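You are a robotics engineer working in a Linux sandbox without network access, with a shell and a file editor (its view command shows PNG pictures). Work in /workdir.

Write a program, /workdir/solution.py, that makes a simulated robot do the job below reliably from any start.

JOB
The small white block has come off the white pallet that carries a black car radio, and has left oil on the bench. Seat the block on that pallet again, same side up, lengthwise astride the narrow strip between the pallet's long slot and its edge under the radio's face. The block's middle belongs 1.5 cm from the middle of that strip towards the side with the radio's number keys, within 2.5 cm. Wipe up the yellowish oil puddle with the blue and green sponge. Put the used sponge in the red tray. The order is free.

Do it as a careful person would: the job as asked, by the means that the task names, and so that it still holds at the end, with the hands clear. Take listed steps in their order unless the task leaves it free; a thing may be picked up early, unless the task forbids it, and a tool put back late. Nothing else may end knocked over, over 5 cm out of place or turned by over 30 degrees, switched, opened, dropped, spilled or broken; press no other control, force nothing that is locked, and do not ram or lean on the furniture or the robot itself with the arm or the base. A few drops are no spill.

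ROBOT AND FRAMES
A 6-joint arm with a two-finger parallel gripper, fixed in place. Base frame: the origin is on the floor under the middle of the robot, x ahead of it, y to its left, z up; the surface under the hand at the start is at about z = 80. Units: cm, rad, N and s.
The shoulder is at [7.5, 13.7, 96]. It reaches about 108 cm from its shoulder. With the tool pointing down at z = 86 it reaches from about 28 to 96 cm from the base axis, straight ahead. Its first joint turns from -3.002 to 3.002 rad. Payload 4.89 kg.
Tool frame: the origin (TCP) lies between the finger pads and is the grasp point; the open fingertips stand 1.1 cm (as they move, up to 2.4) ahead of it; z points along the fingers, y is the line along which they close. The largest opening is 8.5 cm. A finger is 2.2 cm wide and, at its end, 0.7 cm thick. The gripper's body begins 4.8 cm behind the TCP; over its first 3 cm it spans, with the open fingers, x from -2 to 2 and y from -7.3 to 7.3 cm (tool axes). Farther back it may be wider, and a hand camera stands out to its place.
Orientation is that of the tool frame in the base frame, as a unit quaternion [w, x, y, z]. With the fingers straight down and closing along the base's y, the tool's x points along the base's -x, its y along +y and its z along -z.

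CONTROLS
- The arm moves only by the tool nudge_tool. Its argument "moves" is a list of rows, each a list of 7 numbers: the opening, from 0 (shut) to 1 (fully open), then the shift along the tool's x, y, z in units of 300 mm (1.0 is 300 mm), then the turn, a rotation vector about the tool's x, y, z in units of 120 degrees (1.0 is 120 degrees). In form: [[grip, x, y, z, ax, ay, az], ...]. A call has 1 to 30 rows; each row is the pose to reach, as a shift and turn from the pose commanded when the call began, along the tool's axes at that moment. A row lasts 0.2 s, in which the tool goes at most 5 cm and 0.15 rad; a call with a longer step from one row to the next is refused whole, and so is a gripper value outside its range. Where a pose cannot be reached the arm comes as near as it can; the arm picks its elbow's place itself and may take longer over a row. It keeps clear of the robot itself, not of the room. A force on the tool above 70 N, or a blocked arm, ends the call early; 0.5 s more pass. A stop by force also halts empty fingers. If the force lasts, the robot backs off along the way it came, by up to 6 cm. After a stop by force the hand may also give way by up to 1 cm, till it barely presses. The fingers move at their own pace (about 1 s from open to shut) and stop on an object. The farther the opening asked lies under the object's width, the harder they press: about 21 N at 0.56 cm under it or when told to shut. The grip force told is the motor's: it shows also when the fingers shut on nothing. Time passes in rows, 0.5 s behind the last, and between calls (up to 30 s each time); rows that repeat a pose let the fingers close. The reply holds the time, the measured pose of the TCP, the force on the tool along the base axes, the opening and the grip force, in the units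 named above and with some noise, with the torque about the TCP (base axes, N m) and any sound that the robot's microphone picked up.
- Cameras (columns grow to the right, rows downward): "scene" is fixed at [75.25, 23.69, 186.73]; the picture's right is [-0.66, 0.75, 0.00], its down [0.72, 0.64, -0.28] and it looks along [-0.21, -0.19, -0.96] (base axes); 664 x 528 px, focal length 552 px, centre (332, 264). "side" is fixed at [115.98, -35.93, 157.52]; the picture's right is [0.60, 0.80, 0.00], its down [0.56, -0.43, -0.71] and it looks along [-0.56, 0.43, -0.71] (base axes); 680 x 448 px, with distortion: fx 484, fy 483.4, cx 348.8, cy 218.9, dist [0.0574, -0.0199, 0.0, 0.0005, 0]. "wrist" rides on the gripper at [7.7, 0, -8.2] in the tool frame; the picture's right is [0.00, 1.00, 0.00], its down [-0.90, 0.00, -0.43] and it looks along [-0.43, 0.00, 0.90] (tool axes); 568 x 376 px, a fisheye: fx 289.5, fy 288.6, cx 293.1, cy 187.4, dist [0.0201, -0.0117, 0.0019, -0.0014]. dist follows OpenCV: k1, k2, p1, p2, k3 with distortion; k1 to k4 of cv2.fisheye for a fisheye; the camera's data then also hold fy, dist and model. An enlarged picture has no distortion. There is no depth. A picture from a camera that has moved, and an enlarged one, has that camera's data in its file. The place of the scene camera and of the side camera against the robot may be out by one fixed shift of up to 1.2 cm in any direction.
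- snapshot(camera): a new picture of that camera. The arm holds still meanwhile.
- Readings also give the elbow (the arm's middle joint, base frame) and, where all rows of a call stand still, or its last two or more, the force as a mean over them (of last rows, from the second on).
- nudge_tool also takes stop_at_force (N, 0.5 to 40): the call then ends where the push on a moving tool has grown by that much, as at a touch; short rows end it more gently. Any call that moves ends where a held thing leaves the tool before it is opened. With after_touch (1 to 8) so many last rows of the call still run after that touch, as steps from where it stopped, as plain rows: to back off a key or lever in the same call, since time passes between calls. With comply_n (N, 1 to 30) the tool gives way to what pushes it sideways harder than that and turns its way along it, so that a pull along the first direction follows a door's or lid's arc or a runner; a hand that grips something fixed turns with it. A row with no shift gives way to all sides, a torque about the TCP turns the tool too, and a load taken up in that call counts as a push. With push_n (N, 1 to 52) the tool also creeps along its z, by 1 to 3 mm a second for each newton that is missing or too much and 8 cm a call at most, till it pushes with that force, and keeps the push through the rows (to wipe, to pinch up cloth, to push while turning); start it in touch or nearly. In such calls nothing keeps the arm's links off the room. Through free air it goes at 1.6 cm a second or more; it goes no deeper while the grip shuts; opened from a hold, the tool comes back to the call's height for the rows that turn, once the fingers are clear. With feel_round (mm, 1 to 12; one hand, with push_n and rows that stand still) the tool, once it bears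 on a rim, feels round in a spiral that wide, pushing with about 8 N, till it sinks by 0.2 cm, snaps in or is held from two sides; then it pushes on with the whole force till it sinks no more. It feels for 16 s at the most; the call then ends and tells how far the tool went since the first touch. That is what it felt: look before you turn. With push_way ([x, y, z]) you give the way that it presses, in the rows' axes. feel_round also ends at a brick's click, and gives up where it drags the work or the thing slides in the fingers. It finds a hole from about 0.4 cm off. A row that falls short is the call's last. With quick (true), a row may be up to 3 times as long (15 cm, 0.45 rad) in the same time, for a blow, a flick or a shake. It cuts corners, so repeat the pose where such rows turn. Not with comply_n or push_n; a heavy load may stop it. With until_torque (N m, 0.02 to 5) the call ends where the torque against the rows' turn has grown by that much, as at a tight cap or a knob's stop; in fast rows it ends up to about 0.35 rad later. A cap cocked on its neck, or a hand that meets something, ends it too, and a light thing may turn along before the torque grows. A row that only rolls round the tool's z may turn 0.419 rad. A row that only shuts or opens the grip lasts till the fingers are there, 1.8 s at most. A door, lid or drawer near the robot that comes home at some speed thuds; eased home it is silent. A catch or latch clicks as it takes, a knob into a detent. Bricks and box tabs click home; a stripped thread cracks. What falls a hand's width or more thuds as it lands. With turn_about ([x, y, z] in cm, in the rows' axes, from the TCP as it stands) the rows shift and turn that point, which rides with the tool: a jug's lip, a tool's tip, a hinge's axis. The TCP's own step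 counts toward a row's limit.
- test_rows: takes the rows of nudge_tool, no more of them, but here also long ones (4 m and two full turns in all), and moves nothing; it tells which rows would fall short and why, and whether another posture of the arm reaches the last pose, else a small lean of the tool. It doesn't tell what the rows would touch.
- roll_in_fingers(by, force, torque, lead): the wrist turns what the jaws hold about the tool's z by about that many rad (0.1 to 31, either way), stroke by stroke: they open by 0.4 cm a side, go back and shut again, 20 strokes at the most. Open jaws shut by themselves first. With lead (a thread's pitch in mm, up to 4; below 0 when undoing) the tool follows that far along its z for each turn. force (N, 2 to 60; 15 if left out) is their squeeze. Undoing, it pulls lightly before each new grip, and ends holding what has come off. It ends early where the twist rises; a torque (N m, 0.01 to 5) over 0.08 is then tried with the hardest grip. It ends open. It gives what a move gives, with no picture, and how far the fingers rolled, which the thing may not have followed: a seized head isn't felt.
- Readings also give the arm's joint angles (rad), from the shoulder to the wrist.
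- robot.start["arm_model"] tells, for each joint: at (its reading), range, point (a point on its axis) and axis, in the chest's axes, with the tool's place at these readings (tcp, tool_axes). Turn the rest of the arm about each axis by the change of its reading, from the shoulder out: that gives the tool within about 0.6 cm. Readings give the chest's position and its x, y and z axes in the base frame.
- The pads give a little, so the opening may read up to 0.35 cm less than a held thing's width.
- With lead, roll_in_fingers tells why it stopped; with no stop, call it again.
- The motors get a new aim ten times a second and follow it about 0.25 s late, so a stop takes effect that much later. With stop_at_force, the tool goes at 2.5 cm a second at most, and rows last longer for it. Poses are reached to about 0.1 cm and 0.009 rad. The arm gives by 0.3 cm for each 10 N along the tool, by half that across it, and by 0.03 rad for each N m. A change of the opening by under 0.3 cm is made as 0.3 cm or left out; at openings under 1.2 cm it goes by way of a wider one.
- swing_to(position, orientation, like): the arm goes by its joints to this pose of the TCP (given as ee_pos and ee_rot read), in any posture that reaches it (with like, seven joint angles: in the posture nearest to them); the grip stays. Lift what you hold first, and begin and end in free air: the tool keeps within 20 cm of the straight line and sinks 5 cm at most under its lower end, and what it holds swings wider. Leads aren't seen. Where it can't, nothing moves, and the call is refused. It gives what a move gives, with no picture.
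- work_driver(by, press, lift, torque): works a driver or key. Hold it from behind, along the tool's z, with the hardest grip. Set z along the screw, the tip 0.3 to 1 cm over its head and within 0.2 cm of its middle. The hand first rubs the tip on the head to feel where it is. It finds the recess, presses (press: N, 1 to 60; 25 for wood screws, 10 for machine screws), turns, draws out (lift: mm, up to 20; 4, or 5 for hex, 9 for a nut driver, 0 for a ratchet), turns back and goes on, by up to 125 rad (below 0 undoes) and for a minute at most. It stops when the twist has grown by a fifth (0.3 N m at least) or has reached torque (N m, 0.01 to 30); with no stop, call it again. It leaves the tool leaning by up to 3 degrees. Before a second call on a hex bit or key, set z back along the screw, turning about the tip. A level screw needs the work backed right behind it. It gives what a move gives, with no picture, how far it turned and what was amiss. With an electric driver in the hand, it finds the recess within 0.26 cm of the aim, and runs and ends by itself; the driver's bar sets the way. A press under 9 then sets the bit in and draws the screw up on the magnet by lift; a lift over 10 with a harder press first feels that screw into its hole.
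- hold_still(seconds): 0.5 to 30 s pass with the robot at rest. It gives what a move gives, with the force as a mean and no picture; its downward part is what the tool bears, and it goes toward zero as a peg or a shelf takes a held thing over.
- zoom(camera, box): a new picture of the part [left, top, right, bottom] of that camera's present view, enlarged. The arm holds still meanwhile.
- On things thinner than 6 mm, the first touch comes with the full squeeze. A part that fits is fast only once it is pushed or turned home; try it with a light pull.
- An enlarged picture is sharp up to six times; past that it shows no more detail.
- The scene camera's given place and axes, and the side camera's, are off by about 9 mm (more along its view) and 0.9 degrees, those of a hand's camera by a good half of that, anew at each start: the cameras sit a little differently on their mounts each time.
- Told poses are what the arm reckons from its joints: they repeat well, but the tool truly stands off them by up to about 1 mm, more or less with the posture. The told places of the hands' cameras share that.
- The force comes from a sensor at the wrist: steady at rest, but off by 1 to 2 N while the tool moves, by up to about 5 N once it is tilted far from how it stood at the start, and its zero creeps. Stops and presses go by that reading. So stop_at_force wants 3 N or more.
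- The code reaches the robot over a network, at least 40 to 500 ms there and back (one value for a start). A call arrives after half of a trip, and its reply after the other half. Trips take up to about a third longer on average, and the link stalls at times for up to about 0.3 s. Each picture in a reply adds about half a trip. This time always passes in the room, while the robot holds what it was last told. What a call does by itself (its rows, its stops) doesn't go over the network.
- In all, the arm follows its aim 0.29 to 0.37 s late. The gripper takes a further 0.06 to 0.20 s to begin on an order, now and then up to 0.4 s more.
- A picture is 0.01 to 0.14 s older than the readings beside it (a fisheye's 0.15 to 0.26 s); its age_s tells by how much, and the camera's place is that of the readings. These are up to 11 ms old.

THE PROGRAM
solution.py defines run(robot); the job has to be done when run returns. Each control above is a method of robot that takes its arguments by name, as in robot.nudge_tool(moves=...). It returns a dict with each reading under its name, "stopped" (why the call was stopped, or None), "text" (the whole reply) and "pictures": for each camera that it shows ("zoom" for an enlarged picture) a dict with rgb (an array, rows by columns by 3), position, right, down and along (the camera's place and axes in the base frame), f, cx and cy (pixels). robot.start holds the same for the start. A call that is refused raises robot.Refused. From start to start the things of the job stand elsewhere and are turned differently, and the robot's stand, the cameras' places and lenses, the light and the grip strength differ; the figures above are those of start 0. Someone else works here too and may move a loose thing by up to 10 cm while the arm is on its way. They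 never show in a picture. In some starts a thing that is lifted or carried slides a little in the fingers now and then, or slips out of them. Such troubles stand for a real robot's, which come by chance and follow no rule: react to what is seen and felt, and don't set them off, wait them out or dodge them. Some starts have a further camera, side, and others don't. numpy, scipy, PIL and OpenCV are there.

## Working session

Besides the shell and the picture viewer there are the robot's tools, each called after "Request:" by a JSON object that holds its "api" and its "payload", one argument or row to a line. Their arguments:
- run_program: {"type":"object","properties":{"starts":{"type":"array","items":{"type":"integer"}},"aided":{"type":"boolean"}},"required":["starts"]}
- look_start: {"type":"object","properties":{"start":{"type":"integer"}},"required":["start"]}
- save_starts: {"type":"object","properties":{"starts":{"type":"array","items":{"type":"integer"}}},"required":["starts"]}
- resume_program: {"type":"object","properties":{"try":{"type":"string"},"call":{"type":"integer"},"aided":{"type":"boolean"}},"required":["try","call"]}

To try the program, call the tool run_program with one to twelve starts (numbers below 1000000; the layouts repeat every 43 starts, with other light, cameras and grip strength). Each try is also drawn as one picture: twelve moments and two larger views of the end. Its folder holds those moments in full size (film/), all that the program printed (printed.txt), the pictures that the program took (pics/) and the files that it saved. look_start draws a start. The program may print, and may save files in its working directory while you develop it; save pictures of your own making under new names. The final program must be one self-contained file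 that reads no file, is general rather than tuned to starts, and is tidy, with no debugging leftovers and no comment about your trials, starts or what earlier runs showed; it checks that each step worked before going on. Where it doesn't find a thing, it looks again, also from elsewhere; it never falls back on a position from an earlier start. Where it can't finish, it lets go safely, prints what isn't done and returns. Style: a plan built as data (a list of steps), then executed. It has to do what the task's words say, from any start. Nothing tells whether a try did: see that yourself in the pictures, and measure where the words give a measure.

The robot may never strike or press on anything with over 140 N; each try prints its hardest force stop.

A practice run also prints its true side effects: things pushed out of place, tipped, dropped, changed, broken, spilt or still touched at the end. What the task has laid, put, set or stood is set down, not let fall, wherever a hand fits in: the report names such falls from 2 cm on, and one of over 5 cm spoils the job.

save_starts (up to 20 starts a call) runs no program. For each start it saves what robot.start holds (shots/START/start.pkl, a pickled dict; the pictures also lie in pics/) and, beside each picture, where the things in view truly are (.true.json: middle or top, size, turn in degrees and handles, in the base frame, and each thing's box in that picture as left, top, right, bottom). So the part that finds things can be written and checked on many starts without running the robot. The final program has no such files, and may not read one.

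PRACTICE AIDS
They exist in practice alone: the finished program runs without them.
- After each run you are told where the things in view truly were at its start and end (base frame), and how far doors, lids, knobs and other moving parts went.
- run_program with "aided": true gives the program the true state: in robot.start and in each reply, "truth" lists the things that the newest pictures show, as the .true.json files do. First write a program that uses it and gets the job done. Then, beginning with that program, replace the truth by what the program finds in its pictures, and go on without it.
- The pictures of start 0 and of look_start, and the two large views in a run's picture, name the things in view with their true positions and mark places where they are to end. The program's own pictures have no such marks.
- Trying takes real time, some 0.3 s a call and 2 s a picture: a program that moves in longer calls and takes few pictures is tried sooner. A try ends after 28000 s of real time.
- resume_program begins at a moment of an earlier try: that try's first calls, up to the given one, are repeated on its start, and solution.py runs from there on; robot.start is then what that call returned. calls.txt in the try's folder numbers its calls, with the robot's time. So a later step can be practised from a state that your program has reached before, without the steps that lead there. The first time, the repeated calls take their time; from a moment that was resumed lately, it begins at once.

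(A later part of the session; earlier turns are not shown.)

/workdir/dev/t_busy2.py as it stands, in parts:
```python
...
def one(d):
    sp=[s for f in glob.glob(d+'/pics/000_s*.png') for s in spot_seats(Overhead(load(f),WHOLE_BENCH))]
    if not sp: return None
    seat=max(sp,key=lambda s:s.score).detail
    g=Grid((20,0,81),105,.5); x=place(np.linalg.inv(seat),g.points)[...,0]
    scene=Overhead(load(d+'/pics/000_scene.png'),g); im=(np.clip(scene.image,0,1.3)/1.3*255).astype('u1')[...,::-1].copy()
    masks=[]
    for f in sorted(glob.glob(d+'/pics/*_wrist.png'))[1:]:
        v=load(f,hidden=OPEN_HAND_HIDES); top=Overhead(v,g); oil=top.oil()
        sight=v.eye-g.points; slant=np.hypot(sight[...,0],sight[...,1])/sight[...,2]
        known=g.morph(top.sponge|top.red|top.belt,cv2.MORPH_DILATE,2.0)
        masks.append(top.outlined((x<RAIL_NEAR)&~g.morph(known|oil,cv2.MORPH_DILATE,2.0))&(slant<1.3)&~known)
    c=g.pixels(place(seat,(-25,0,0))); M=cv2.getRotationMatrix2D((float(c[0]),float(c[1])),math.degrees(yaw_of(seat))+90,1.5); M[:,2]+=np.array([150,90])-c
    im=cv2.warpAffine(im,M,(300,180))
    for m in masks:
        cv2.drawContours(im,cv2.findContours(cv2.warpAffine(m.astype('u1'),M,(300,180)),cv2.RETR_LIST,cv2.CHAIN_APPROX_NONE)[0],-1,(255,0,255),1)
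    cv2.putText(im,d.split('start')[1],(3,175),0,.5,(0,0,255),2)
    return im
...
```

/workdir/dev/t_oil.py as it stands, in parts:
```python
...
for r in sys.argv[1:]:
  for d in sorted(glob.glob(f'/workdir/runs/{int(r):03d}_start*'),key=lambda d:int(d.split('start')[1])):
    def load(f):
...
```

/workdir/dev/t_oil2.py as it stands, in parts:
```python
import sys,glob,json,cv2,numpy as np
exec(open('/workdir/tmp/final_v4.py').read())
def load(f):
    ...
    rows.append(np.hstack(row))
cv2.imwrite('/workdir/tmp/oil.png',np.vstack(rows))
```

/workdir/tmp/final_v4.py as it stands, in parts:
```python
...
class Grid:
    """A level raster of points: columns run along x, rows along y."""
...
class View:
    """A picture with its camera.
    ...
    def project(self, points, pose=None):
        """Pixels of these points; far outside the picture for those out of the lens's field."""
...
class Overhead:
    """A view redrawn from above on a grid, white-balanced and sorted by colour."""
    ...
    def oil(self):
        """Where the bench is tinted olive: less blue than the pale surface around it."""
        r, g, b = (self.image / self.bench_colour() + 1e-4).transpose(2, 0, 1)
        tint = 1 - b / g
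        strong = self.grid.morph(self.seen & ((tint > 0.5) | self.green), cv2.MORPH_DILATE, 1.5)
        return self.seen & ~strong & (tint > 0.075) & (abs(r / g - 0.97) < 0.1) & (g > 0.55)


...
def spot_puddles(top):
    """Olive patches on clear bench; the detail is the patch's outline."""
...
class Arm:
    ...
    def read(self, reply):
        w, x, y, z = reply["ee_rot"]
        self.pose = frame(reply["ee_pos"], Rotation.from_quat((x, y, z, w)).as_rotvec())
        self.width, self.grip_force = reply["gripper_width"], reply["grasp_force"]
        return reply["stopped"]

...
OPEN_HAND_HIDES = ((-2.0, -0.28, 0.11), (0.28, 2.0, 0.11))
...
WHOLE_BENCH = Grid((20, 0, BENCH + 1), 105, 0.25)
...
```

Request:
{"api": "run_program", "payload": {
  "starts": [244,253,241,248,260,263,266,269,272,275,278,281]
}}

```text
start 244: the program ran to its end; ended at 221 s after 133 calls; force stops 0; side effects: none; picture: runs/034_start244/film.png
truly, at the start (base frame, cm): small white edge block middle [87.2, -9.1, 80.9], turned 112.0 degrees; pallet front edge top [94.3, 13.3, 80.0], turned -45.0 degrees; sponge middle [46.6, 6.0, 81.6]; reject tray middle [77.4, -27.7, 82.7], turned 33.0 degrees; scan button middle [50.4, 25.3, 82.6], slid to -0.0 (shut 0.0, open 0.2); yellow code scanner middle [51.3, 24.4, 81.3], turned -45.0 degrees
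truly, at the end (base frame, cm): small white edge block middle [94.4, 13.2, 80.9], turned -45.0 degrees; pallet front edge top [94.3, 13.3, 80.0], turned -45.0 degrees; sponge middle [77.3, -27.6, 82.0]; reject tray middle [77.4, -27.7, 82.7], turned 33.0 degrees; screwdriver bit middle [95.4, -22.3, 83.1], turned to -0.0 degrees (shut 0.0, open 360.0); screwdriver chuck middle [97.2, -24.1, 83.1], slid to -0.0 (shut 0.0, open 0.3); radio number one key middle [102.8, 12.2, 92.1], slid to -0.0 (shut 0.0, open 0.1); radio eject key middle [104.2, 11.4, 93.6], slid to -0.0 (shut 0.0, open 0.1); steel screw dish middle [100.4, -14.8, 80.9], turned -45.0 degrees; radio upper right soft key middle [101.1, 13.3, 90.2], slid to -0.0 (shut 0.0, open 0.1); radio number two key middle [104.0, 11.2, 92.1], slid to -0.0 (shut 0.0, open 0.1); radio upper left soft key middle [92.4, 22.0, 90.2], slid to -0.0 (shut 0.0, open 0.1); radio power key middle [90.5, 25.0, 93.6], slid to -0.0 (shut 0.0, open 0.1); radio am key middle [91.0, 24.1, 92.0], slid to -0.0 (shut 0.0, open 0.1); radio number three key middle [105.2, 10.3, 92.1], slid to -0.0 (shut 0.0, open 0.1); radio lower right soft key middle [100.9, 13.1, 88.1], slid to -0.0 (shut 0.0, open 0.1)
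truly, parts that move: scan button slides from 0 (shut) to 2 (open) mm: -0 at the start, -0 to -0 on the way, -0 at the end; radio power key slides from 0 (shut) to 1 (open) mm: -0 at the start, -0 to -0 on the way, -0 at the end; radio am key slides from 0 (shut) to 1 (open) mm: -0 at the start, -0 to -0 on the way, -0 at the end; radio upper left soft key slides from 0 (shut) to 1 (open) mm: -0 at the start, -0 to -0 on the way, -0 at the end; radio fm key slides from 0 (shut) to 1 (open) mm: -0 at the start, -0 to -0 on the way, -0 at the end; radio disc key slides from 0 (shut) to 1 (open) mm: -0 at the start, -0 to -0 on the way, -0 at the end; radio aux key slides from 0 (shut) to 1 (open) mm: -0 at the start, -0 to -0 on the way, -0 at the end; radio number one key slides from 0 (shut) to 1 (open) mm: -0 at the start, -0 to -0 on the way, -0 at the end
setback: the thing slipped out of the fingers
done: the pallet is found and measured
done: the block is seated on the pallet
done: the oil is wiped up
done: the sponge is laid in the red tray
done: the block is in its seat at the end
done: the hand is clear of the work

start 253: the program ran to its end; ended at 250 s after 158 calls; force stops 0; side effects: none; picture: runs/034_start253/film.png
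truly, at the start (base frame, cm): small white edge block middle [52.2, 43.8, 80.9], turned 164.0 degrees; pallet front edge top [47.3, 71.0, 80.0], turned 0.0 degrees; sponge middle [25.1, 54.9, 81.6]; reject tray middle [56.5, 53.8, 82.7], turned 100.0 degrees; scan button middle [7.8, 48.5, 82.6], slid to -0.0 (shut 0.0, open 0.2); yellow code scanner middle [9.0, 48.5, 81.3], turned 0.0 degrees; label printer plug middle [-11.5, 53.8, 86.2], turned 0.0 degrees; printer lid middle [-21.0, 36.0, 88.2], turned to -0.0 degrees (shut 0.0, open 110.0); label printer cord middle [-14.7, 47.9, 80.8]; blue print button middle [-18.0, 28.4, 87.7], slid to -0.0 (shut 0.0, open 0.2); label printer middle [-21.0, 32.6, 83.9], turned 0.0 degrees
truly, at the end (base frame, cm): small white edge block middle [47.4, 71.1, 80.9], turned 0.0 degrees; pallet front edge top [47.3, 71.0, 80.0], turned 0.0 degrees; sponge middle [56.5, 53.9, 82.0]; reject tray middle [56.5, 53.8, 82.7], turned 100.0 degrees; screwdriver bit middle [73.2, 46.7, 83.1], turned to -0.0 degrees (shut 0.0, open 360.0); screwdriver chuck middle [75.8, 46.7, 83.1], slid to -0.0 (shut 0.0, open 0.3); radio number one key middle [54.2, 76.3, 92.1], slid to -0.0 (shut 0.0, open 0.1); radio eject key middle [55.7, 76.7, 93.6], slid to -0.0 (shut 0.0, open 0.1); radio upper right soft key middle [52.2, 75.9, 90.2], slid to -0.0 (shut 0.0, open 0.1); steel screw dish middle [71.5, 55.5, 80.9], turned 0.0 degrees; radio number four key middle [54.2, 76.1, 90.8], slid to -0.0 (shut 0.0, open 0.1); radio number two key middle [55.7, 76.4, 92.1], slid to -0.0 (shut 0.0, open 0.1); radio upper left soft key middle [39.9, 75.9, 90.2], slid to -0.0 (shut 0.0, open 0.1); radio power key middle [36.4, 76.7, 93.6], slid to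 -0.0 (shut 0.0, open 0.1); radio am key middle [37.3, 76.3, 92.0], slid to -0.0 (shut 0.0, open 0.1); radio number five key middle [55.7, 76.3, 90.8], slid to -0.0 (shut 0.0, open 0.1)
truly, parts that move: scan button slides from 0 (shut) to 2 (open) mm: -0 at the start, -0 to -0 on the way, -0 at the end; printer lid turns from 0 (shut) to 110 (open) degrees: -0 at the start, -0 to -0 on the way, -0 at the end; blue print button slides from 0 (shut) to 2 (open) mm: -0 at the start, -0 to -0 on the way, -0 at the end; radio eject key slides from 0 (shut) to 1 (open) mm: -0 at the start, -0 to -0 on the way, -0 at the end; radio number one key slides from 0 (shut) to 1 (open) mm: -0 at the start, -0 to -0 on the way, -0 at the end; radio power key slides from 0 (shut) to 1 (open) mm: -0 at the start, -0 to -0 on the way, -0 at the end; radio upper right soft key slides from 0 (shut) to 1 (open) mm: -0 at the start, -0 to -0 on the way, -0 at the end; radio number two key slides from 0 (shut) to 1 (open) mm: -0 at the start, -0 to -0 on the way, -0 at the end
setback: the block is no longer where it was
done: the pallet is found and measured
done: the block is seated on the pallet
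done: the oil is wiped up
done: the sponge is laid in the red tray
done: the block is in its seat at the end
done: the hand is clear of the work

start 241: the program ran to its end; ended at 263 s after 151 calls; force stops 0; side effects: none; picture: runs/034_start241/film.png
truly, at the start (base frame, cm): small white edge block middle [98.0, 2.7, 80.9], turned -6.0 degrees; pallet front edge top [97.8, 16.8, 80.0], turned -45.0 degrees; sponge middle [75.4, 20.2, 81.7]; reject tray middle [85.8, -33.7, 82.7], turned 119.0 degrees; scan button middle [54.0, 28.8, 82.6], slid to -0.0 (shut 0.0, open 0.2); yellow code scanner middle [54.8, 27.9, 81.3], turned -45.0 degrees
truly, at the end (base frame, cm): small white edge block middle [98.1, 16.6, 80.9], turned -45.0 degrees; pallet front edge top [97.8, 16.8, 80.0], turned -45.0 degrees; sponge middle [85.5, -33.9, 82.0]; reject tray middle [85.8, -33.7, 82.7], turned 119.0 degrees; screwdriver bit middle [99.0, -18.8, 83.1], turned to -0.0 degrees (shut 0.0, open 360.0); screwdriver chuck middle [100.8, -20.6, 83.1], slid to -0.0 (shut 0.0, open 0.3); radio number one key middle [106.4, 15.7, 92.1], slid to -0.0 (shut 0.0, open 0.1); radio eject key middle [107.7, 14.9, 93.6], slid to -0.0 (shut 0.0, open 0.1); steel screw dish middle [103.9, -11.3, 80.9], turned -45.0 degrees; radio upper right soft key middle [104.7, 16.8, 90.2], slid to -0.0 (shut 0.0, open 0.1); radio number four key middle [106.3, 15.5, 90.8], slid to -0.0 (shut 0.0, open 0.1); radio number two key middle [107.5, 14.7, 92.1], slid to -0.0 (shut 0.0, open 0.1); radio upper left soft key middle [96.0, 25.5, 90.2], slid to -0.0 (shut 0.0, open 0.1); radio power key middle [94.0, 28.5, 93.6], slid to -0.0 (shut 0.0, open 0.1); radio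 am key middle [94.5, 27.6, 92.0], slid to -0.0 (shut 0.0, open 0.1); radio number five key middle [107.4, 14.6, 90.8], slid to -0.0 (shut 0.0, open 0.1)
truly, parts that move: scan button slides from 0 (shut) to 2 (open) mm: -0 at the start, -0 to -0 on the way, -0 at the end; radio power key slides from 0 (shut) to 1 (open) mm: -0 at the start, -0 to -0 on the way, -0 at the end; radio am key slides from 0 (shut) to 1 (open) mm: -0 at the start, -0 to -0 on the way, -0 at the end; radio upper left soft key slides from 0 (shut) to 1 (open) mm: -0 at the start, -0 to -0 on the way, -0 at the end; radio fm key slides from 0 (shut) to 1 (open) mm: -0 at the start, -0 to -0 on the way, -0 at the end; radio disc key slides from 0 (shut) to 1 (open) mm: -0 at the start, -0 to -0 on the way, -0 at the end; radio aux key slides from 0 (shut) to 1 (open) mm: -0 at the start, -0 to -0 on the way, -0 at the end; radio lower left soft key slides from 0 (shut) to 1 (open) mm: -0 at the start, -0 to -0 on the way, -0 at the end
setback: the block is no longer where it was
done: the pallet is found and measured
done: the block is seated on the pallet
done: the oil is wiped up
done: the sponge is laid in the red tray
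done: the block is in its seat at the end
done: the hand is clear of the work

start 248: the program ran to its end; ended at 221 s after 152 calls; force stops 0; side effects: none; picture: runs/034_start248/film.png
truly, at the start (base frame, cm): small white edge block middle [82.7, -2.8, 80.9], turned -55.0 degrees; pallet front edge top [94.3, 20.3, 80.0], turned -45.0 degrees; sponge middle [60.1, 13.2, 81.6]; reject tray middle [76.9, -13.9, 82.7], turned 137.0 degrees; label printer plug middle [40.5, 49.7, 86.2], turned -45.0 degrees; scan button middle [50.4, 32.3, 82.6], slid to -0.0 (shut 0.0, open 0.2); printer lid middle [21.2, 43.8, 88.2], turned to -0.0 degrees (shut 0.0, open 110.0); blue print button middle [18.0, 36.3, 87.7], slid to -0.0 (shut 0.0, open 0.2); yellow code scanner middle [51.3, 31.5, 81.3], turned -45.0 degrees; label printer cord middle [34.1, 47.7, 80.8]; label printer middle [18.8, 41.4, 83.9], turned -45.0 degrees
truly, at the end (base frame, cm): small white edge block middle [94.5, 20.2, 80.9], turned -46.0 degrees; pallet front edge top [94.3, 20.3, 80.0], turned -45.0 degrees; sponge middle [76.8, -13.7, 82.0]; reject tray middle [76.9, -13.9, 82.7], turned 137.0 degrees; screwdriver bit middle [95.4, -15.2, 83.1], turned to -0.0 degrees (shut 0.0, open 360.0); screwdriver chuck middle [97.2, -17.0, 83.1], slid to -0.0 (shut 0.0, open 0.3); radio number one key middle [102.8, 19.2, 92.1], slid to -0.0 (shut 0.0, open 0.1); radio eject key middle [104.2, 18.4, 93.6], slid to -0.0 (shut 0.0, open 0.1); radio upper right soft key middle [101.1, 20.3, 90.2], slid to -0.0 (shut 0.0, open 0.1); steel screw dish middle [100.4, -7.8, 80.9], turned -45.0 degrees; radio number four key middle [102.7, 19.1, 90.8], slid to -0.0 (shut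 0.0, open 0.1); radio upper left soft key middle [92.4, 29.0, 90.2], slid to -0.0 (shut 0.0, open 0.1); radio power key middle [90.5, 32.0, 93.6], slid to -0.0 (shut 0.0, open 0.1); radio am key middle [91.0, 31.1, 92.0], slid to -0.0 (shut 0.0, open 0.1); radio number seven key middle [102.6, 18.9, 89.5], slid to -0.0 (shut 0.0, open 0.1); radio lower right soft key middle [100.9, 20.1, 88.1], slid to -0.0 (shut 0.0, open 0.1)
truly, parts that move: scan button slides from 0 (shut) to 2 (open) mm: -0 at the start, -0 to -0 on the way, -0 at the end; printer lid turns from 0 (shut) to 110 (open) degrees: -0 at the start, -0 to -0 on the way, -0 at the end; blue print button slides from 0 (shut) to 2 (open) mm: -0 at the start, -0 to -0 on the way, -0 at the end; radio power key slides from 0 (shut) to 1 (open) mm: -0 at the start, -0 to -0 on the way, -0 at the end; radio am key slides from 0 (shut) to 1 (open) mm: -0 at the start, -0 to -0 on the way, -0 at the end; radio upper left soft key slides from 0 (shut) to 1 (open) mm: -0 at the start, -0 to -0 on the way, -0 at the end; radio eject key slides from 0 (shut) to 1 (open) mm: -0 at the start, -0 to -0 on the way, -0 at the end; radio number one key slides from 0 (shut) to 1 (open) mm: -0 at the start, -0 to -0 on the way, -0 at the end
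setback: the block is no longer where it was
done: the pallet is found and measured
done: the block is seated on the pallet
done: the oil is wiped up
done: the sponge is laid in the red tray
done: the block is in its seat at the end
done: the hand is clear of the work

start 260: the program ran to its end; ended at 176 s after 107 calls; force stops 0; side effects: none; picture: runs/034_start260/film.png
truly, at the start (base frame, cm): small white edge block middle [87.2, -1.6, 80.9], turned 41.0 degrees; pallet front edge top [90.7, 16.8, 80.0], turned -45.0 degrees; sponge middle [71.5, 8.9, 81.6]; reject tray middle [75.1, -20.6, 82.7], turned -23.0 degrees
truly, at the end (base frame, cm): small white edge block middle [90.9, 16.8, 80.9], turned -46.0 degrees; pallet front edge top [90.7, 16.8, 80.0], turned -45.0 degrees; sponge middle [74.9, -20.9, 82.0]; reject tray middle [75.1, -20.6, 82.7], turned -23.0 degrees; screwdriver bit middle [91.9, -18.7, 83.1], turned to -0.0 degrees (shut 0.0, open 360.0); pan head screw middle [95.3, -10.0, 80.7], turned 54.0 degrees; screwdriver chuck middle [93.7, -20.5, 83.1], slid to -0.0 (shut 0.0, open 0.3); pan head screw middle [95.5, -11.4, 80.7], turned -17.0 degrees; pan head screw middle [96.6, -9.0, 80.7], turned 106.0 degrees; pan head screw middle [96.3, -10.8, 80.7], turned -160.0 degrees; pan head screw middle [96.1, -12.5, 80.7], turned -178.0 degrees; radio eject key middle [100.6, 14.9, 93.6], slid to -0.0 (shut 0.0, open 0.1); pan head screw middle [97.1, -10.0, 80.7], turned -23.0 degrees; steel screw dish middle [96.9, -11.3, 80.9], turned -45.0 degrees; radio upper right soft key middle [97.6, 16.8, 90.2], slid to -0.0 (shut 0.0, open 0.1); pan head screw middle [97.1, -11.9, 80.7], turned 64.0 degrees
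truly, parts that move: radio power key slides from 0 (shut) to 1 (open) mm: -0 at the start, -0 to -0 on the way, -0 at the end; radio am key slides from 0 (shut) to 1 (open) mm: -0 at the start, -0 to -0 on the way, -0 at the end; radio upper left soft key slides from 0 (shut) to 1 (open) mm: -0 at the start, -0 to -0 on the way, -0 at the end; radio eject key slides from 0 (shut) to 1 (open) mm: -0 at the start, -0 to -0 on the way, -0 at the end; radio upper right soft key slides from 0 (shut) to 1 (open) mm: -0 at the start, -0 to -0 on the way, -0 at the end; radio fm key slides from 0 (shut) to 1 (open) mm: -0 at the start, -0 to -0 on the way, -0 at the end; radio disc key slides from 0 (shut) to 1 (open) mm: -0 at the start, -0 to -0 on the way, -0 at the end; radio lower left soft key slides from 0 (shut) to 1 (open) mm: -0 at the start, -0 to -0 on the way, -0 at the end
done: the pallet is found and measured
done: the block is seated on the pallet
done: the oil is wiped up
done: the sponge is laid in the red tray
done: the block is in its seat at the end
done: the hand is clear of the work

start 263: the program ran to its end; ended at 212 s after 127 calls; force stops 0; side effects: none; picture: runs/034_start263/film.png
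truly, at the start (base frame, cm): small white edge block middle [51.4, -59.0, 80.9], turned -103.0 degrees; pallet front edge top [71.0, -52.3, 80.0], turned -90.0 degrees; sponge middle [29.1, -27.2, 81.6]; reject tray middle [25.3, -77.7, 82.7], turned 39.0 degrees; screwdriver bit middle [46.7, -78.3, 83.1], turned to -0.0 degrees (shut 0.0, open 360.0); screwdriver chuck middle [46.7, -80.8, 83.1], slid to -0.0 (shut 0.0, open 0.3); steel screw dish middle [55.5, -76.5, 80.9], turned -90.0 degrees; radio number one key middle [76.3, -59.2, 92.1], slid to -0.0 (shut 0.0, open 0.1); radio eject key middle [76.6, -60.7, 93.6], slid to -0.0 (shut 0.0, open 0.1); screwdriver direction slider middle [46.7, -87.0, 85.3], slid to 0.0 (shut 0.0, open 0.9); radio upper right soft key middle [75.9, -57.2, 90.2], slid to -0.0 (shut 0.0, open 0.1); radio number four key middle [76.1, -59.2, 90.8], slid to -0.0 (shut 0.0, open 0.1); radio number two key middle [76.4, -60.7, 92.1], slid to -0.0 (shut 0.0, open 0.1); radio upper left soft key middle [75.9, -44.9, 90.2], slid to -0.0 (shut 0.0, open 0.1); radio power key middle [76.6, -41.4, 93.6], slid to -0.0 (shut 0.0, open 0.1); radio am key middle [76.3, -42.3, 92.0], slid to -0.0 (shut 0.0, open 0.1)
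truly, at the end (base frame, cm): small white edge block middle [71.1, -52.5, 80.9], turned -90.0 degrees; pallet front edge top [71.0, -52.3, 80.0], turned -90.0 degrees; sponge middle [25.3, -77.8, 82.0]; reject tray middle [25.3, -77.7, 82.7], turned 39.0 degrees; screwdriver bit middle [46.7, -78.3, 83.1], turned to -0.0 degrees (shut 0.0, open 360.0); screwdriver chuck middle [46.7, -80.8, 83.1], slid to -0.0 (shut 0.0, open 0.3); radio number one key middle [76.3, -59.2, 92.1], slid to -0.0 (shut 0.0, open 0.1); radio eject key middle [76.6, -60.7, 93.6], slid to -0.0 (shut 0.0, open 0.1); steel screw dish middle [55.5, -76.5, 80.9], turned -90.0 degrees; radio upper right soft key middle [75.9, -57.2, 90.2], slid to -0.0 (shut 0.0, open 0.1); radio number four key middle [76.1, -59.2, 90.8], slid to -0.0 (shut 0.0, open 0.1); radio number two key middle [76.4, -60.7, 92.1], slid to -0.0 (shut 0.0, open 0.1); radio upper left soft key middle [75.9, -44.9, 90.2], slid to -0.0 (shut 0.0, open 0.1); radio power key middle [76.6, -41.4, 93.6], slid to -0.0 (shut 0.0, open 0.1); radio am key middle [76.3, -42.3, 92.0], slid to -0.0 (shut 0.0, open 0.1); radio number five key middle [76.2, -60.7, 90.8], slid to -0.0 (shut 0.0, open 0.1)
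truly, parts that move: screwdriver bit turns from 0 (shut) to 360 (open) degrees: -0 at the start, -0 to -0 on the way, -0 at the end; screwdriver chuck slides from 0 (shut) to 3 (open) mm: -0 at the start, -0 to -0 on the way, -0 at the end; radio number one key slides from 0 (shut) to 1 (open) mm: -0 at the start, -0 to -0 on the way, -0 at the end; radio eject key slides from 0 (shut) to 1 (open) mm: -0 at the start, -0 to -0 on the way, -0 at the end; screwdriver direction slider slides from 0 (shut) to 9 (open) mm: 0 at the start, 0 to 0 on the way, 0 at the end; radio upper right soft key slides from 0 (shut) to 1 (open) mm: -0 at the start, -0 to -0 on the way, -0 at the end; radio number four key slides from 0 (shut) to 1 (open) mm: -0 at the start, -0 to -0 on the way, -0 at the end; radio number two key slides from 0 (shut) to 1 (open) mm: -0 at the start, -0 to -0 on the way, -0 at the end
setback: the block is no longer where it was
done: the pallet is found and measured
done: the block is seated on the pallet
done: the oil is wiped up
done: the sponge is laid in the red tray
done: the block is in its seat at the end
done: the hand is clear of the work

start 266: the program ran to its end; ended at 212 s after 126 calls; force stops 0; side effects: none; picture: runs/034_start266/film.png
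truly, at the start (base frame, cm): small white edge block middle [91.5, 3.0, 80.9], turned 157.0 degrees; pallet front edge top [97.8, 16.8, 80.0], turned -45.0 degrees; sponge middle [77.4, 12.7, 81.6]; reject tray middle [81.4, -17.6, 82.7], turned 51.0 degrees
truly, at the end (base frame, cm): small white edge block middle [98.0, 16.7, 80.9], turned -45.0 degrees; pallet front edge top [97.8, 16.8, 80.0], turned -45.0 degrees; sponge middle [81.5, -17.7, 82.0]; reject tray middle [81.4, -17.6, 82.7], turned 51.0 degrees; screwdriver bit middle [99.0, -18.7, 83.1], turned to -0.0 degrees (shut 0.0, open 360.0); screwdriver chuck middle [100.8, -20.5, 83.1], slid to -0.0 (shut 0.0, open 0.3); radio number one key middle [106.4, 15.7, 92.1], slid to -0.0 (shut 0.0, open 0.1); radio eject key middle [107.7, 14.9, 93.6], slid to -0.0 (shut 0.0, open 0.1); steel screw dish middle [103.9, -11.3, 80.9], turned -45.0 degrees; radio upper right soft key middle [104.7, 16.8, 90.2], slid to -0.0 (shut 0.0, open 0.1); radio number four key middle [106.2, 15.6, 90.8], slid to -0.0 (shut 0.0, open 0.1); radio number two key middle [107.5, 14.7, 92.1], slid to -0.0 (shut 0.0, open 0.1); radio upper left soft key middle [96.0, 25.5, 90.2], slid to -0.0 (shut 0.0, open 0.1); radio power key middle [94.0, 28.5, 93.6], slid to -0.0 (shut 0.0, open 0.1); radio number five key middle [107.4, 14.6, 90.8], slid to -0.0 (shut 0.0, open 0.1); radio am key middle [94.5, 27.6, 92.0], slid to -0.0 (shut 0.0, open 0.1)
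truly, parts that move: radio power key slides from 0 (shut) to 1 (open) mm: -0 at the start, -0 to -0 on the way, -0 at the end; radio am key slides from 0 (shut) to 1 (open) mm: -0 at the start, -0 to -0 on the way, -0 at the end; radio upper left soft key slides from 0 (shut) to 1 (open) mm: -0 at the start, -0 to -0 on the way, -0 at the end; radio fm key slides from 0 (shut) to 1 (open) mm: -0 at the start, -0 to -0 on the way, -0 at the end; radio disc key slides from 0 (shut) to 1 (open) mm: -0 at the start, -0 to -0 on the way, -0 at the end; radio aux key slides from 0 (shut) to 1 (open) mm: -0 at the start, -0 to -0 on the way, -0 at the end; radio lower left soft key slides from 0 (shut) to 1 (open) mm: -0 at the start, -0 to -0 on the way, -0 at the end; radio test key slides from 0 (shut) to 1 (open) mm: -0 at the start, -0 to -0 on the way, -0 at the end
setback: the block is no longer where it was
done: the pallet is found and measured
done: the block is seated on the pallet
done: the oil is wiped up
done: the sponge is laid in the red tray
done: the block is in its seat at the end
done: the hand is clear of the work

start 269: the program ran to its end; ended at 177 s after 107 calls; force stops 0; side effects: none; picture: runs/034_start269/film.png
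truly, at the start (base frame, cm): small white edge block middle [81.9, 6.1, 80.9], turned 68.0 degrees; pallet front edge top [87.2, 20.3, 80.0], turned -45.0 degrees; sponge middle [47.0, 15.9, 81.6]; reject tray middle [75.9, -20.5, 82.7], turned 59.0 degrees; screwdriver bit middle [88.4, -15.2, 83.1], turned to -0.0 degrees (shut 0.0, open 360.0)
truly, at the end (base frame, cm): small white edge block middle [87.3, 20.4, 80.9], turned -45.0 degrees; pallet front edge top [87.2, 20.3, 80.0], turned -45.0 degrees; sponge middle [75.8, -20.8, 82.0]; reject tray middle [75.9, -20.5, 82.7], turned 59.0 degrees; screwdriver bit middle [88.4, -15.2, 83.1], turned to -0.0 degrees (shut 0.0, open 360.0); screwdriver chuck middle [90.2, -17.0, 83.1], slid to -0.0 (shut 0.0, open 0.3); radio number one key middle [95.8, 19.2, 92.1], slid to -0.0 (shut 0.0, open 0.1); radio eject key middle [97.1, 18.4, 93.6], slid to -0.0 (shut 0.0, open 0.1); steel screw dish middle [93.3, -7.7, 80.9], turned -45.0 degrees; radio upper right soft key middle [94.1, 20.4, 90.2], slid to -0.0 (shut 0.0, open 0.1); radio number four key middle [95.6, 19.1, 90.8], slid to -0.0 (shut 0.0, open 0.1); radio number two key middle [96.9, 18.3, 92.1], slid to -0.0 (shut 0.0, open 0.1); radio upper left soft key middle [85.4, 29.1, 90.2], slid to -0.0 (shut 0.0, open 0.1); radio power key middle [83.4, 32.1, 93.6], slid to -0.0 (shut 0.0, open 0.1); radio am key middle [83.9, 31.1, 92.0], slid to -0.0 (shut 0.0, open 0.1); radio number five key middle [96.8, 18.1, 90.8], slid to -0.0 (shut 0.0, open 0.1)
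truly, parts that move: screwdriver bit turns from 0 (shut) to 360 (open) degrees: -0 at the start, -0 to -0 on the way, -0 at the end; radio power key slides from 0 (shut) to 1 (open) mm: -0 at the start, -0 to -0 on the way, -0 at the end; radio eject key slides from 0 (shut) to 1 (open) mm: -0 at the start, -0 to -0 on the way, -0 at the end; radio number one key slides from 0 (shut) to 1 (open) mm: -0 at the start, -0 to -0 on the way, -0 at the end; radio am key slides from 0 (shut) to 1 (open) mm: -0 at the start, -0 to -0 on the way, -0 at the end; radio upper left soft key slides from 0 (shut) to 1 (open) mm: -0 at the start, -0 to -0 on the way, -0 at the end; radio upper right soft key slides from 0 (shut) to 1 (open) mm: -0 at the start, -0 to -0 on the way, -0 at the end; radio number two key slides from 0 (shut) to 1 (open) mm: -0 at the start, -0 to -0 on the way, -0 at the end
done: the pallet is found and measured
done: the block is seated on the pallet
done: the oil is wiped up
done: the sponge is laid in the red tray
done: the block is in its seat at the end
done: the hand is clear of the work

start 272: the program ran to its end; ended at 193 s after 116 calls; force stops 0; side effects: none; picture: runs/034_start272/film.png
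truly, at the start (base frame, cm): small white edge block middle [90.2, -3.5, 80.9], turned -165.0 degrees; pallet front edge top [97.8, 16.8, 80.0], turned -45.0 degrees; sponge middle [44.6, 10.5, 81.6]; reject tray middle [91.9, -37.4, 82.7], turned -91.0 degrees; scan button middle [54.0, 28.8, 82.6], slid to -0.0 (shut 0.0, open 0.2); yellow code scanner middle [54.8, 27.9, 81.3], turned -45.0 degrees; blue print button middle [21.5, 32.8, 87.7], slid to -0.0 (shut 0.0, open 0.2); label printer plug middle [44.1, 46.2, 86.2], turned -45.0 degrees; printer lid middle [24.7, 40.3, 88.2], turned to -0.0 degrees (shut 0.0, open 110.0); label printer middle [22.3, 37.9, 83.9], turned -45.0 degrees
truly, at the end (base frame, cm): small white edge block middle [98.1, 16.7, 80.9], turned -45.0 degrees; pallet front edge top [97.8, 16.8, 80.0], turned -45.0 degrees; sponge middle [92.8, -37.5, 82.0]; reject tray middle [91.8, -37.4, 82.7], turned -91.0 degrees; screwdriver bit middle [99.0, -18.8, 83.1], turned to -0.0 degrees (shut 0.0, open 360.0); screwdriver chuck middle [100.8, -20.6, 83.1], slid to -0.0 (shut 0.0, open 0.3); radio number one key middle [106.4, 15.7, 92.1], slid to -0.0 (shut 0.0, open 0.1); radio eject key middle [107.7, 14.9, 93.6], slid to -0.0 (shut 0.0, open 0.1); steel screw dish middle [103.9, -11.3, 80.9], turned -45.0 degrees; radio upper right soft key middle [104.7, 16.8, 90.2], slid to -0.0 (shut 0.0, open 0.1); radio number two key middle [107.5, 14.7, 92.1], slid to -0.0 (shut 0.0, open 0.1); radio upper left soft key middle [96.0, 25.5, 90.2], slid to -0.0 (shut 0.0, open 0.1); radio power key middle [94.0, 28.5, 93.6], slid to -0.0 (shut 0.0, open 0.1); radio am key middle [94.5, 27.6, 92.0], slid to -0.0 (shut 0.0, open 0.1); radio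 number five key middle [107.4, 14.6, 90.8], slid to -0.0 (shut 0.0, open 0.1); radio number three key middle [108.7, 13.7, 92.1], slid to -0.0 (shut 0.0, open 0.1)
truly, parts that move: scan button slides from 0 (shut) to 2 (open) mm: -0 at the start, -0 to -0 on the way, -0 at the end; blue print button slides from 0 (shut) to 2 (open) mm: -0 at the start, -0 to -0 on the way, -0 at the end; printer lid turns from 0 (shut) to 110 (open) degrees: -0 at the start, -0 to -0 on the way, -0 at the end; radio power key slides from 0 (shut) to 1 (open) mm: -0 at the start, -0 to -0 on the way, -0 at the end; radio am key slides from 0 (shut) to 1 (open) mm: -0 at the start, -0 to -0 on the way, -0 at the end; radio fm key slides from 0 (shut) to 1 (open) mm: -0 at the start, -0 to -0 on the way, -0 at the end; radio upper left soft key slides from 0 (shut) to 1 (open) mm: -0 at the start, -0 to -0 on the way, -0 at the end; radio disc key slides from 0 (shut) to 1 (open) mm: -0 at the start, -0 to -0 on the way, -0 at the end
done: the pallet is found and measured
done: the block is seated on the pallet
done: the oil is wiped up
done: the sponge is laid in the red tray
done: the block is in its seat at the end
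done: the hand is clear of the work

start 275: the program ran to its end; ended at 205 s after 126 calls; force stops 0; side effects: none; picture: runs/034_start275/film.png
truly, at the start (base frame, cm): small white edge block middle [55.1, -60.8, 80.9], turned -167.0 degrees; pallet front edge top [71.0, -57.3, 80.0], turned -90.0 degrees; sponge middle [35.6, -33.9, 81.6]; reject tray middle [31.5, -85.7, 82.7], turned -27.0 degrees
truly, at the end (base frame, cm): small white edge block middle [71.1, -57.6, 80.9], turned -90.0 degrees; pallet front edge top [71.0, -57.3, 80.0], turned -90.0 degrees; sponge middle [31.2, -85.8, 82.0]; reject tray middle [31.5, -85.7, 82.7], turned -27.0 degrees; screwdriver bit middle [46.7, -83.3, 83.1], turned to -0.0 degrees (shut 0.0, open 360.0); screwdriver chuck middle [46.7, -85.8, 83.1], slid to -0.0 (shut 0.0, open 0.3); steel screw dish middle [55.5, -81.5, 80.9], turned -90.0 degrees; radio eject key middle [76.6, -65.7, 93.6], slid to -0.0 (shut 0.0, open 0.1); radio upper right soft key middle [75.9, -62.2, 90.2], slid to -0.0 (shut 0.0, open 0.1); radio number four key middle [76.1, -64.2, 90.8], slid to -0.0 (shut 0.0, open 0.1); radio upper left soft key middle [75.9, -49.9, 90.2], slid to -0.0 (shut 0.0, open 0.1); radio number seven key middle [75.9, -64.2, 89.5], slid to -0.0 (shut 0.0, open 0.1); radio power key middle [76.6, -46.4, 93.6], slid to -0.0 (shut 0.0, open 0.1); radio lower right soft key middle [75.6, -62.2, 88.1], slid to -0.0 (shut 0.0, open 0.1); radio am key middle [76.3, -47.3, 92.0], slid to -0.0 (shut 0.0, open 0.1); radio star key middle [75.7, -64.2, 88.2], slid to -0.0 (shut 0.0, open 0.1)
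truly, parts that move: radio eject key slides from 0 (shut) to 1 (open) mm: -0 at the start, -0 to -0 on the way, -0 at the end; radio upper right soft key slides from 0 (shut) to 1 (open) mm: -0 at the start, -0 to -0 on the way, -0 at the end; radio upper left soft key slides from 0 (shut) to 1 (open) mm: -0 at the start, -0 to -0 on the way, -0 at the end; radio power key slides from 0 (shut) to 1 (open) mm: -0 at the start, -0 to -0 on the way, -0 at the end; radio am key slides from 0 (shut) to 1 (open) mm: -0 at the start, -0 to -0 on the way, -0 at the end; radio disc key slides from 0 (shut) to 1 (open) mm: -0 at the start, -0 to -0 on the way, -0 at the end; radio tuning knob turns from 0 (shut) to 300 (open) degrees: 0 at the start, 0 to 0 on the way, 0 at the end; radio fm key slides from 0 (shut) to 1 (open) mm: -0 at the start, -0 to -0 on the way, -0 at the end
setback: the block is no longer where it was
done: the pallet is found and measured
done: the block is seated on the pallet
done: the oil is wiped up
done: the sponge is laid in the red tray
done: the block is in its seat at the end
done: the hand is clear of the work

start 278: the program ran to its end; ended at 186 s after 108 calls; force stops 0; side effects: none; picture: runs/034_start278/film.png
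truly, at the start (base frame, cm): small white edge block middle [76.1, -8.3, 80.9], turned -108.0 degrees; pallet front edge top [90.7, 16.8, 80.0], turned -45.0 degrees; sponge middle [42.3, 10.5, 81.6]; reject tray middle [78.6, -35.2, 82.7], turned -19.0 degrees; radio power key middle [87.0, 28.5, 93.6], slid to -0.0 (shut 0.0, open 0.1); radio fm key middle [86.2, 29.1, 92.0], slid to -0.0 (shut 0.0, open 0.1); radio am key middle [87.4, 27.6, 92.0], slid to -0.0 (shut 0.0, open 0.1); scan button middle [46.9, 28.8, 82.6], slid to -0.0 (shut 0.0, open 0.2); yellow code scanner middle [47.7, 27.9, 81.3], turned -45.0 degrees; radio aux key middle [86.0, 29.0, 90.4], slid to -0.0 (shut 0.0, open 0.1); radio disc key middle [87.3, 27.5, 90.4], slid to -0.0 (shut 0.0, open 0.1); radio upper left soft key middle [88.9, 25.5, 90.2], slid to -0.0 (shut 0.0, open 0.1); radio mute key middle [85.8, 28.8, 88.8], slid to -0.0 (shut 0.0, open 0.1); radio test key middle [87.1, 27.3, 88.8], slid to -0.0 (shut 0.0, open 0.1); radio lower left soft key middle [88.7, 25.3, 88.1], slid to -0.0 (shut 0.0, open 0.1)
truly, at the end (base frame, cm): small white edge block middle [90.8, 16.7, 80.9], turned -44.0 degrees; pallet front edge top [90.7, 16.8, 80.0], turned -45.0 degrees; sponge middle [78.5, -35.0, 82.0]; reject tray middle [78.6, -35.2, 82.7], turned -19.0 degrees; screwdriver bit middle [91.9, -18.7, 83.1], turned to -0.0 degrees (shut 0.0, open 360.0); screwdriver chuck middle [93.7, -20.5, 83.1], slid to -0.0 (shut 0.0, open 0.3); radio number one key middle [99.3, 15.7, 92.1], slid to -0.0 (shut 0.0, open 0.1); radio eject key middle [100.6, 14.9, 93.6], slid to -0.0 (shut 0.0, open 0.1); radio upper right soft key middle [97.6, 16.8, 90.2], slid to -0.0 (shut 0.0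, open 0.1); steel screw dish middle [96.9, -11.3, 80.9], turned -45.0 degrees; radio number four key middle [99.2, 15.6, 90.8], slid to -0.0 (shut 0.0, open 0.1); radio number two key middle [100.5, 14.7, 92.1], slid to -0.0 (shut 0.0, open 0.1); radio upper left soft key middle [88.9, 25.5, 90.2], slid to -0.0 (shut 0.0, open 0.1); radio power key middle [87.0, 28.5, 93.6], slid to -0.0 (shut 0.0, open 0.1); radio am key middle [87.4, 27.6, 92.0], slid to -0.0 (shut 0.0, open 0.1); radio number five key middle [100.3, 14.6, 90.8], slid to -0.0 (shut 0.0, open 0.1)
truly, parts that move: radio power key slides from 0 (shut) to 1 (open) mm: -0 at the start, -0 to -0 on the way, -0 at the end; radio fm key slides from 0 (shut) to 1 (open) mm: -0 at the start, -0 to -0 on the way, -0 at the end; radio am key slides from 0 (shut) to 1 (open) mm: -0 at the start, -0 to -0 on the way, -0 at the end; scan button slides from 0 (shut) to 2 (open) mm: -0 at the start, -0 to -0 on the way, -0 at the end; radio aux key slides from 0 (shut) to 1 (open) mm: -0 at the start, -0 to -0 on the way, -0 at the end; radio disc key slides from 0 (shut) to 1 (open) mm: -0 at the start, -0 to -0 on the way, -0 at the end; radio upper left soft key slides from 0 (shut) to 1 (open) mm: -0 at the start, -0 to -0 on the way, -0 at the end; radio mute key slides from 0 (shut) to 1 (open) mm: -0 at the start, -0 to -0 on the way, -0 at the end
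done: the pallet is found and measured
done: the block is seated on the pallet
done: the oil is wiped up
done: the sponge is laid in the red tray
done: the block is in its seat at the end
done: the hand is clear of the work

start 281: the program ran to its end; ended at 235 s after 154 calls; force stops 0; side effects: none; picture: runs/034_start281/film.png
truly, at the start (base frame, cm): small white edge block middle [52.5, 60.2, 80.9], turned 144.0 degrees; pallet front edge top [52.3, 71.0, 80.0], turned 0.0 degrees; sponge middle [27.4, 45.3, 81.6]; reject tray middle [67.7, 27.0, 82.7], turned 62.0 degrees
truly, at the end (base frame, cm): small white edge block middle [52.7, 71.1, 80.9], turned 0.0 degrees; pallet front edge top [52.3, 71.0, 80.0], turned 0.0 degrees; sponge middle [67.6, 27.0, 82.0]; reject tray middle [67.7, 27.0, 82.7], turned 62.0 degrees; screwdriver bit middle [78.2, 46.7, 83.1], turned to -0.0 degrees (shut 0.0, open 360.0); screwdriver chuck middle [80.8, 46.7, 83.1], slid to -0.0 (shut 0.0, open 0.3); steel screw dish middle [76.5, 55.5, 80.9], turned 0.0 degrees; radio number one key middle [59.2, 76.3, 92.1], slid to -0.0 (shut 0.0, open 0.1); radio eject key middle [60.7, 76.7, 93.6], slid to -0.0 (shut 0.0, open 0.1); radio upper right soft key middle [57.2, 75.9, 90.2], slid to -0.0 (shut 0.0, open 0.1); radio number four key middle [59.2, 76.1, 90.8], slid to -0.0 (shut 0.0, open 0.1); radio number two key middle [60.7, 76.4, 92.1], slid to -0.0 (shut 0.0, open 0.1); radio upper left soft key middle [44.9, 75.9, 90.2], slid to -0.0 (shut 0.0, open 0.1); radio number five key middle [60.7, 76.3, 90.8], slid to -0.0 (shut 0.0, open 0.1); radio power key middle [41.4, 76.7, 93.6], slid to -0.0 (shut 0.0, open 0.1); radio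 am key middle [42.3, 76.3, 92.0], slid to -0.0 (shut 0.0, open 0.1)
truly, parts that move: radio power key slides from 0 (shut) to 1 (open) mm: -0 at the start, -0 to -0 on the way, -0 at the end; radio am key slides from 0 (shut) to 1 (open) mm: -0 at the start, -0 to -0 on the way, -0 at the end; radio upper left soft key slides from 0 (shut) to 1 (open) mm: -0 at the start, -0 to -0 on the way, -0 at the end; radio fm key slides from 0 (shut) to 1 (open) mm: -0 at the start, -0 to -0 on the way, -0 at the end; radio disc key slides from 0 (shut) to 1 (open) mm: -0 at the start, -0 to -0 on the way, -0 at the end; radio number one key slides from 0 (shut) to 1 (open) mm: -0 at the start, -0 to -0 on the way, -0 at the end; radio eject key slides from 0 (shut) to 1 (open) mm: -0 at the start, -0 to -0 on the way, -0 at the end; radio upper right soft key slides from 0 (shut) to 1 (open) mm: -0 at the start, -0 to -0 on the way, -0 at the end
setback: the block is no longer where it was
done: the pallet is found and measured
done: the block is seated on the pallet
done: the oil is wiped up
done: the sponge is laid in the red tray
done: the block is in its seat at the end
done: the hand is clear of the work
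```

```bash
cd /workdir && cat > dev/t_oil3.py <<'EOF'
import sys,glob,json,cv2,numpy as np
from multiprocessing import Pool
exec(open('/workdir/tmp/final_v4.py').read())
def load(f,hidden=OPEN_HAND_HIDES):
    c=json.load(open(f[:-4]+'.json')); c['rgb']=cv2.imread(f)[...,::-1]; return View(c,hidden=hidden)
def one(d):
    ws=sorted(glob.glob(d+'/pics/*_wrist.png')); best=None
    for f in ws[1:]:
        w=load(f)
        for p in spot_puddles(Overhead(w,WHOLE_BENCH)):
            k=np.linalg.norm(w.eye-p.position)/p.score
            if p.score>.3 and (best is None or k<best[0]): best=(k,p.position,f)
    g=Grid((*best[1][:2],80),8,.1)
    def warp(f):
        w=load(f); im=np.ascontiguousarray(cv2.remap(w.rgb,w.project(g.points).astype(np.float32),None,cv2.INTER_LINEAR)[...,::-1].astype('u1'))
        cv2.putText(im,d.split('start')[1]+' #'+f.split('/')[-1][:3],(3,14),0,.5,(0,0,255),1); return im
    def shown(f):
        t=Overhead(load(f,()),Grid((*best[1][:2],80),3.2,.2)); return (t.seen&~t.sponge&~t.dark).mean()>.93
    return np.vstack([warp(best[2]),warp([f for f in ws if shown(f)][-1])])
ds=[d for r in sys.argv[1:] for d in sorted(glob.glob(f'/workdir/runs/{int(r):03d}_start*'),key=lambda d:int(d.split('start')[1]))]
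tiles=Pool(4).map(one,ds); n=6
while len(tiles)%n: tiles.append(tiles[0]*0)
cv2.imwrite('/workdir/tmp/oil.png',np.vstack([np.hstack([np.pad(t,((3,3),(3,3),(0,0))) for t in tiles[i:i+n]]) for i in range(0,len(tiles),n)]))
EOF
python3 dev/t_oil3.py 34
```

```text
(no output)
```

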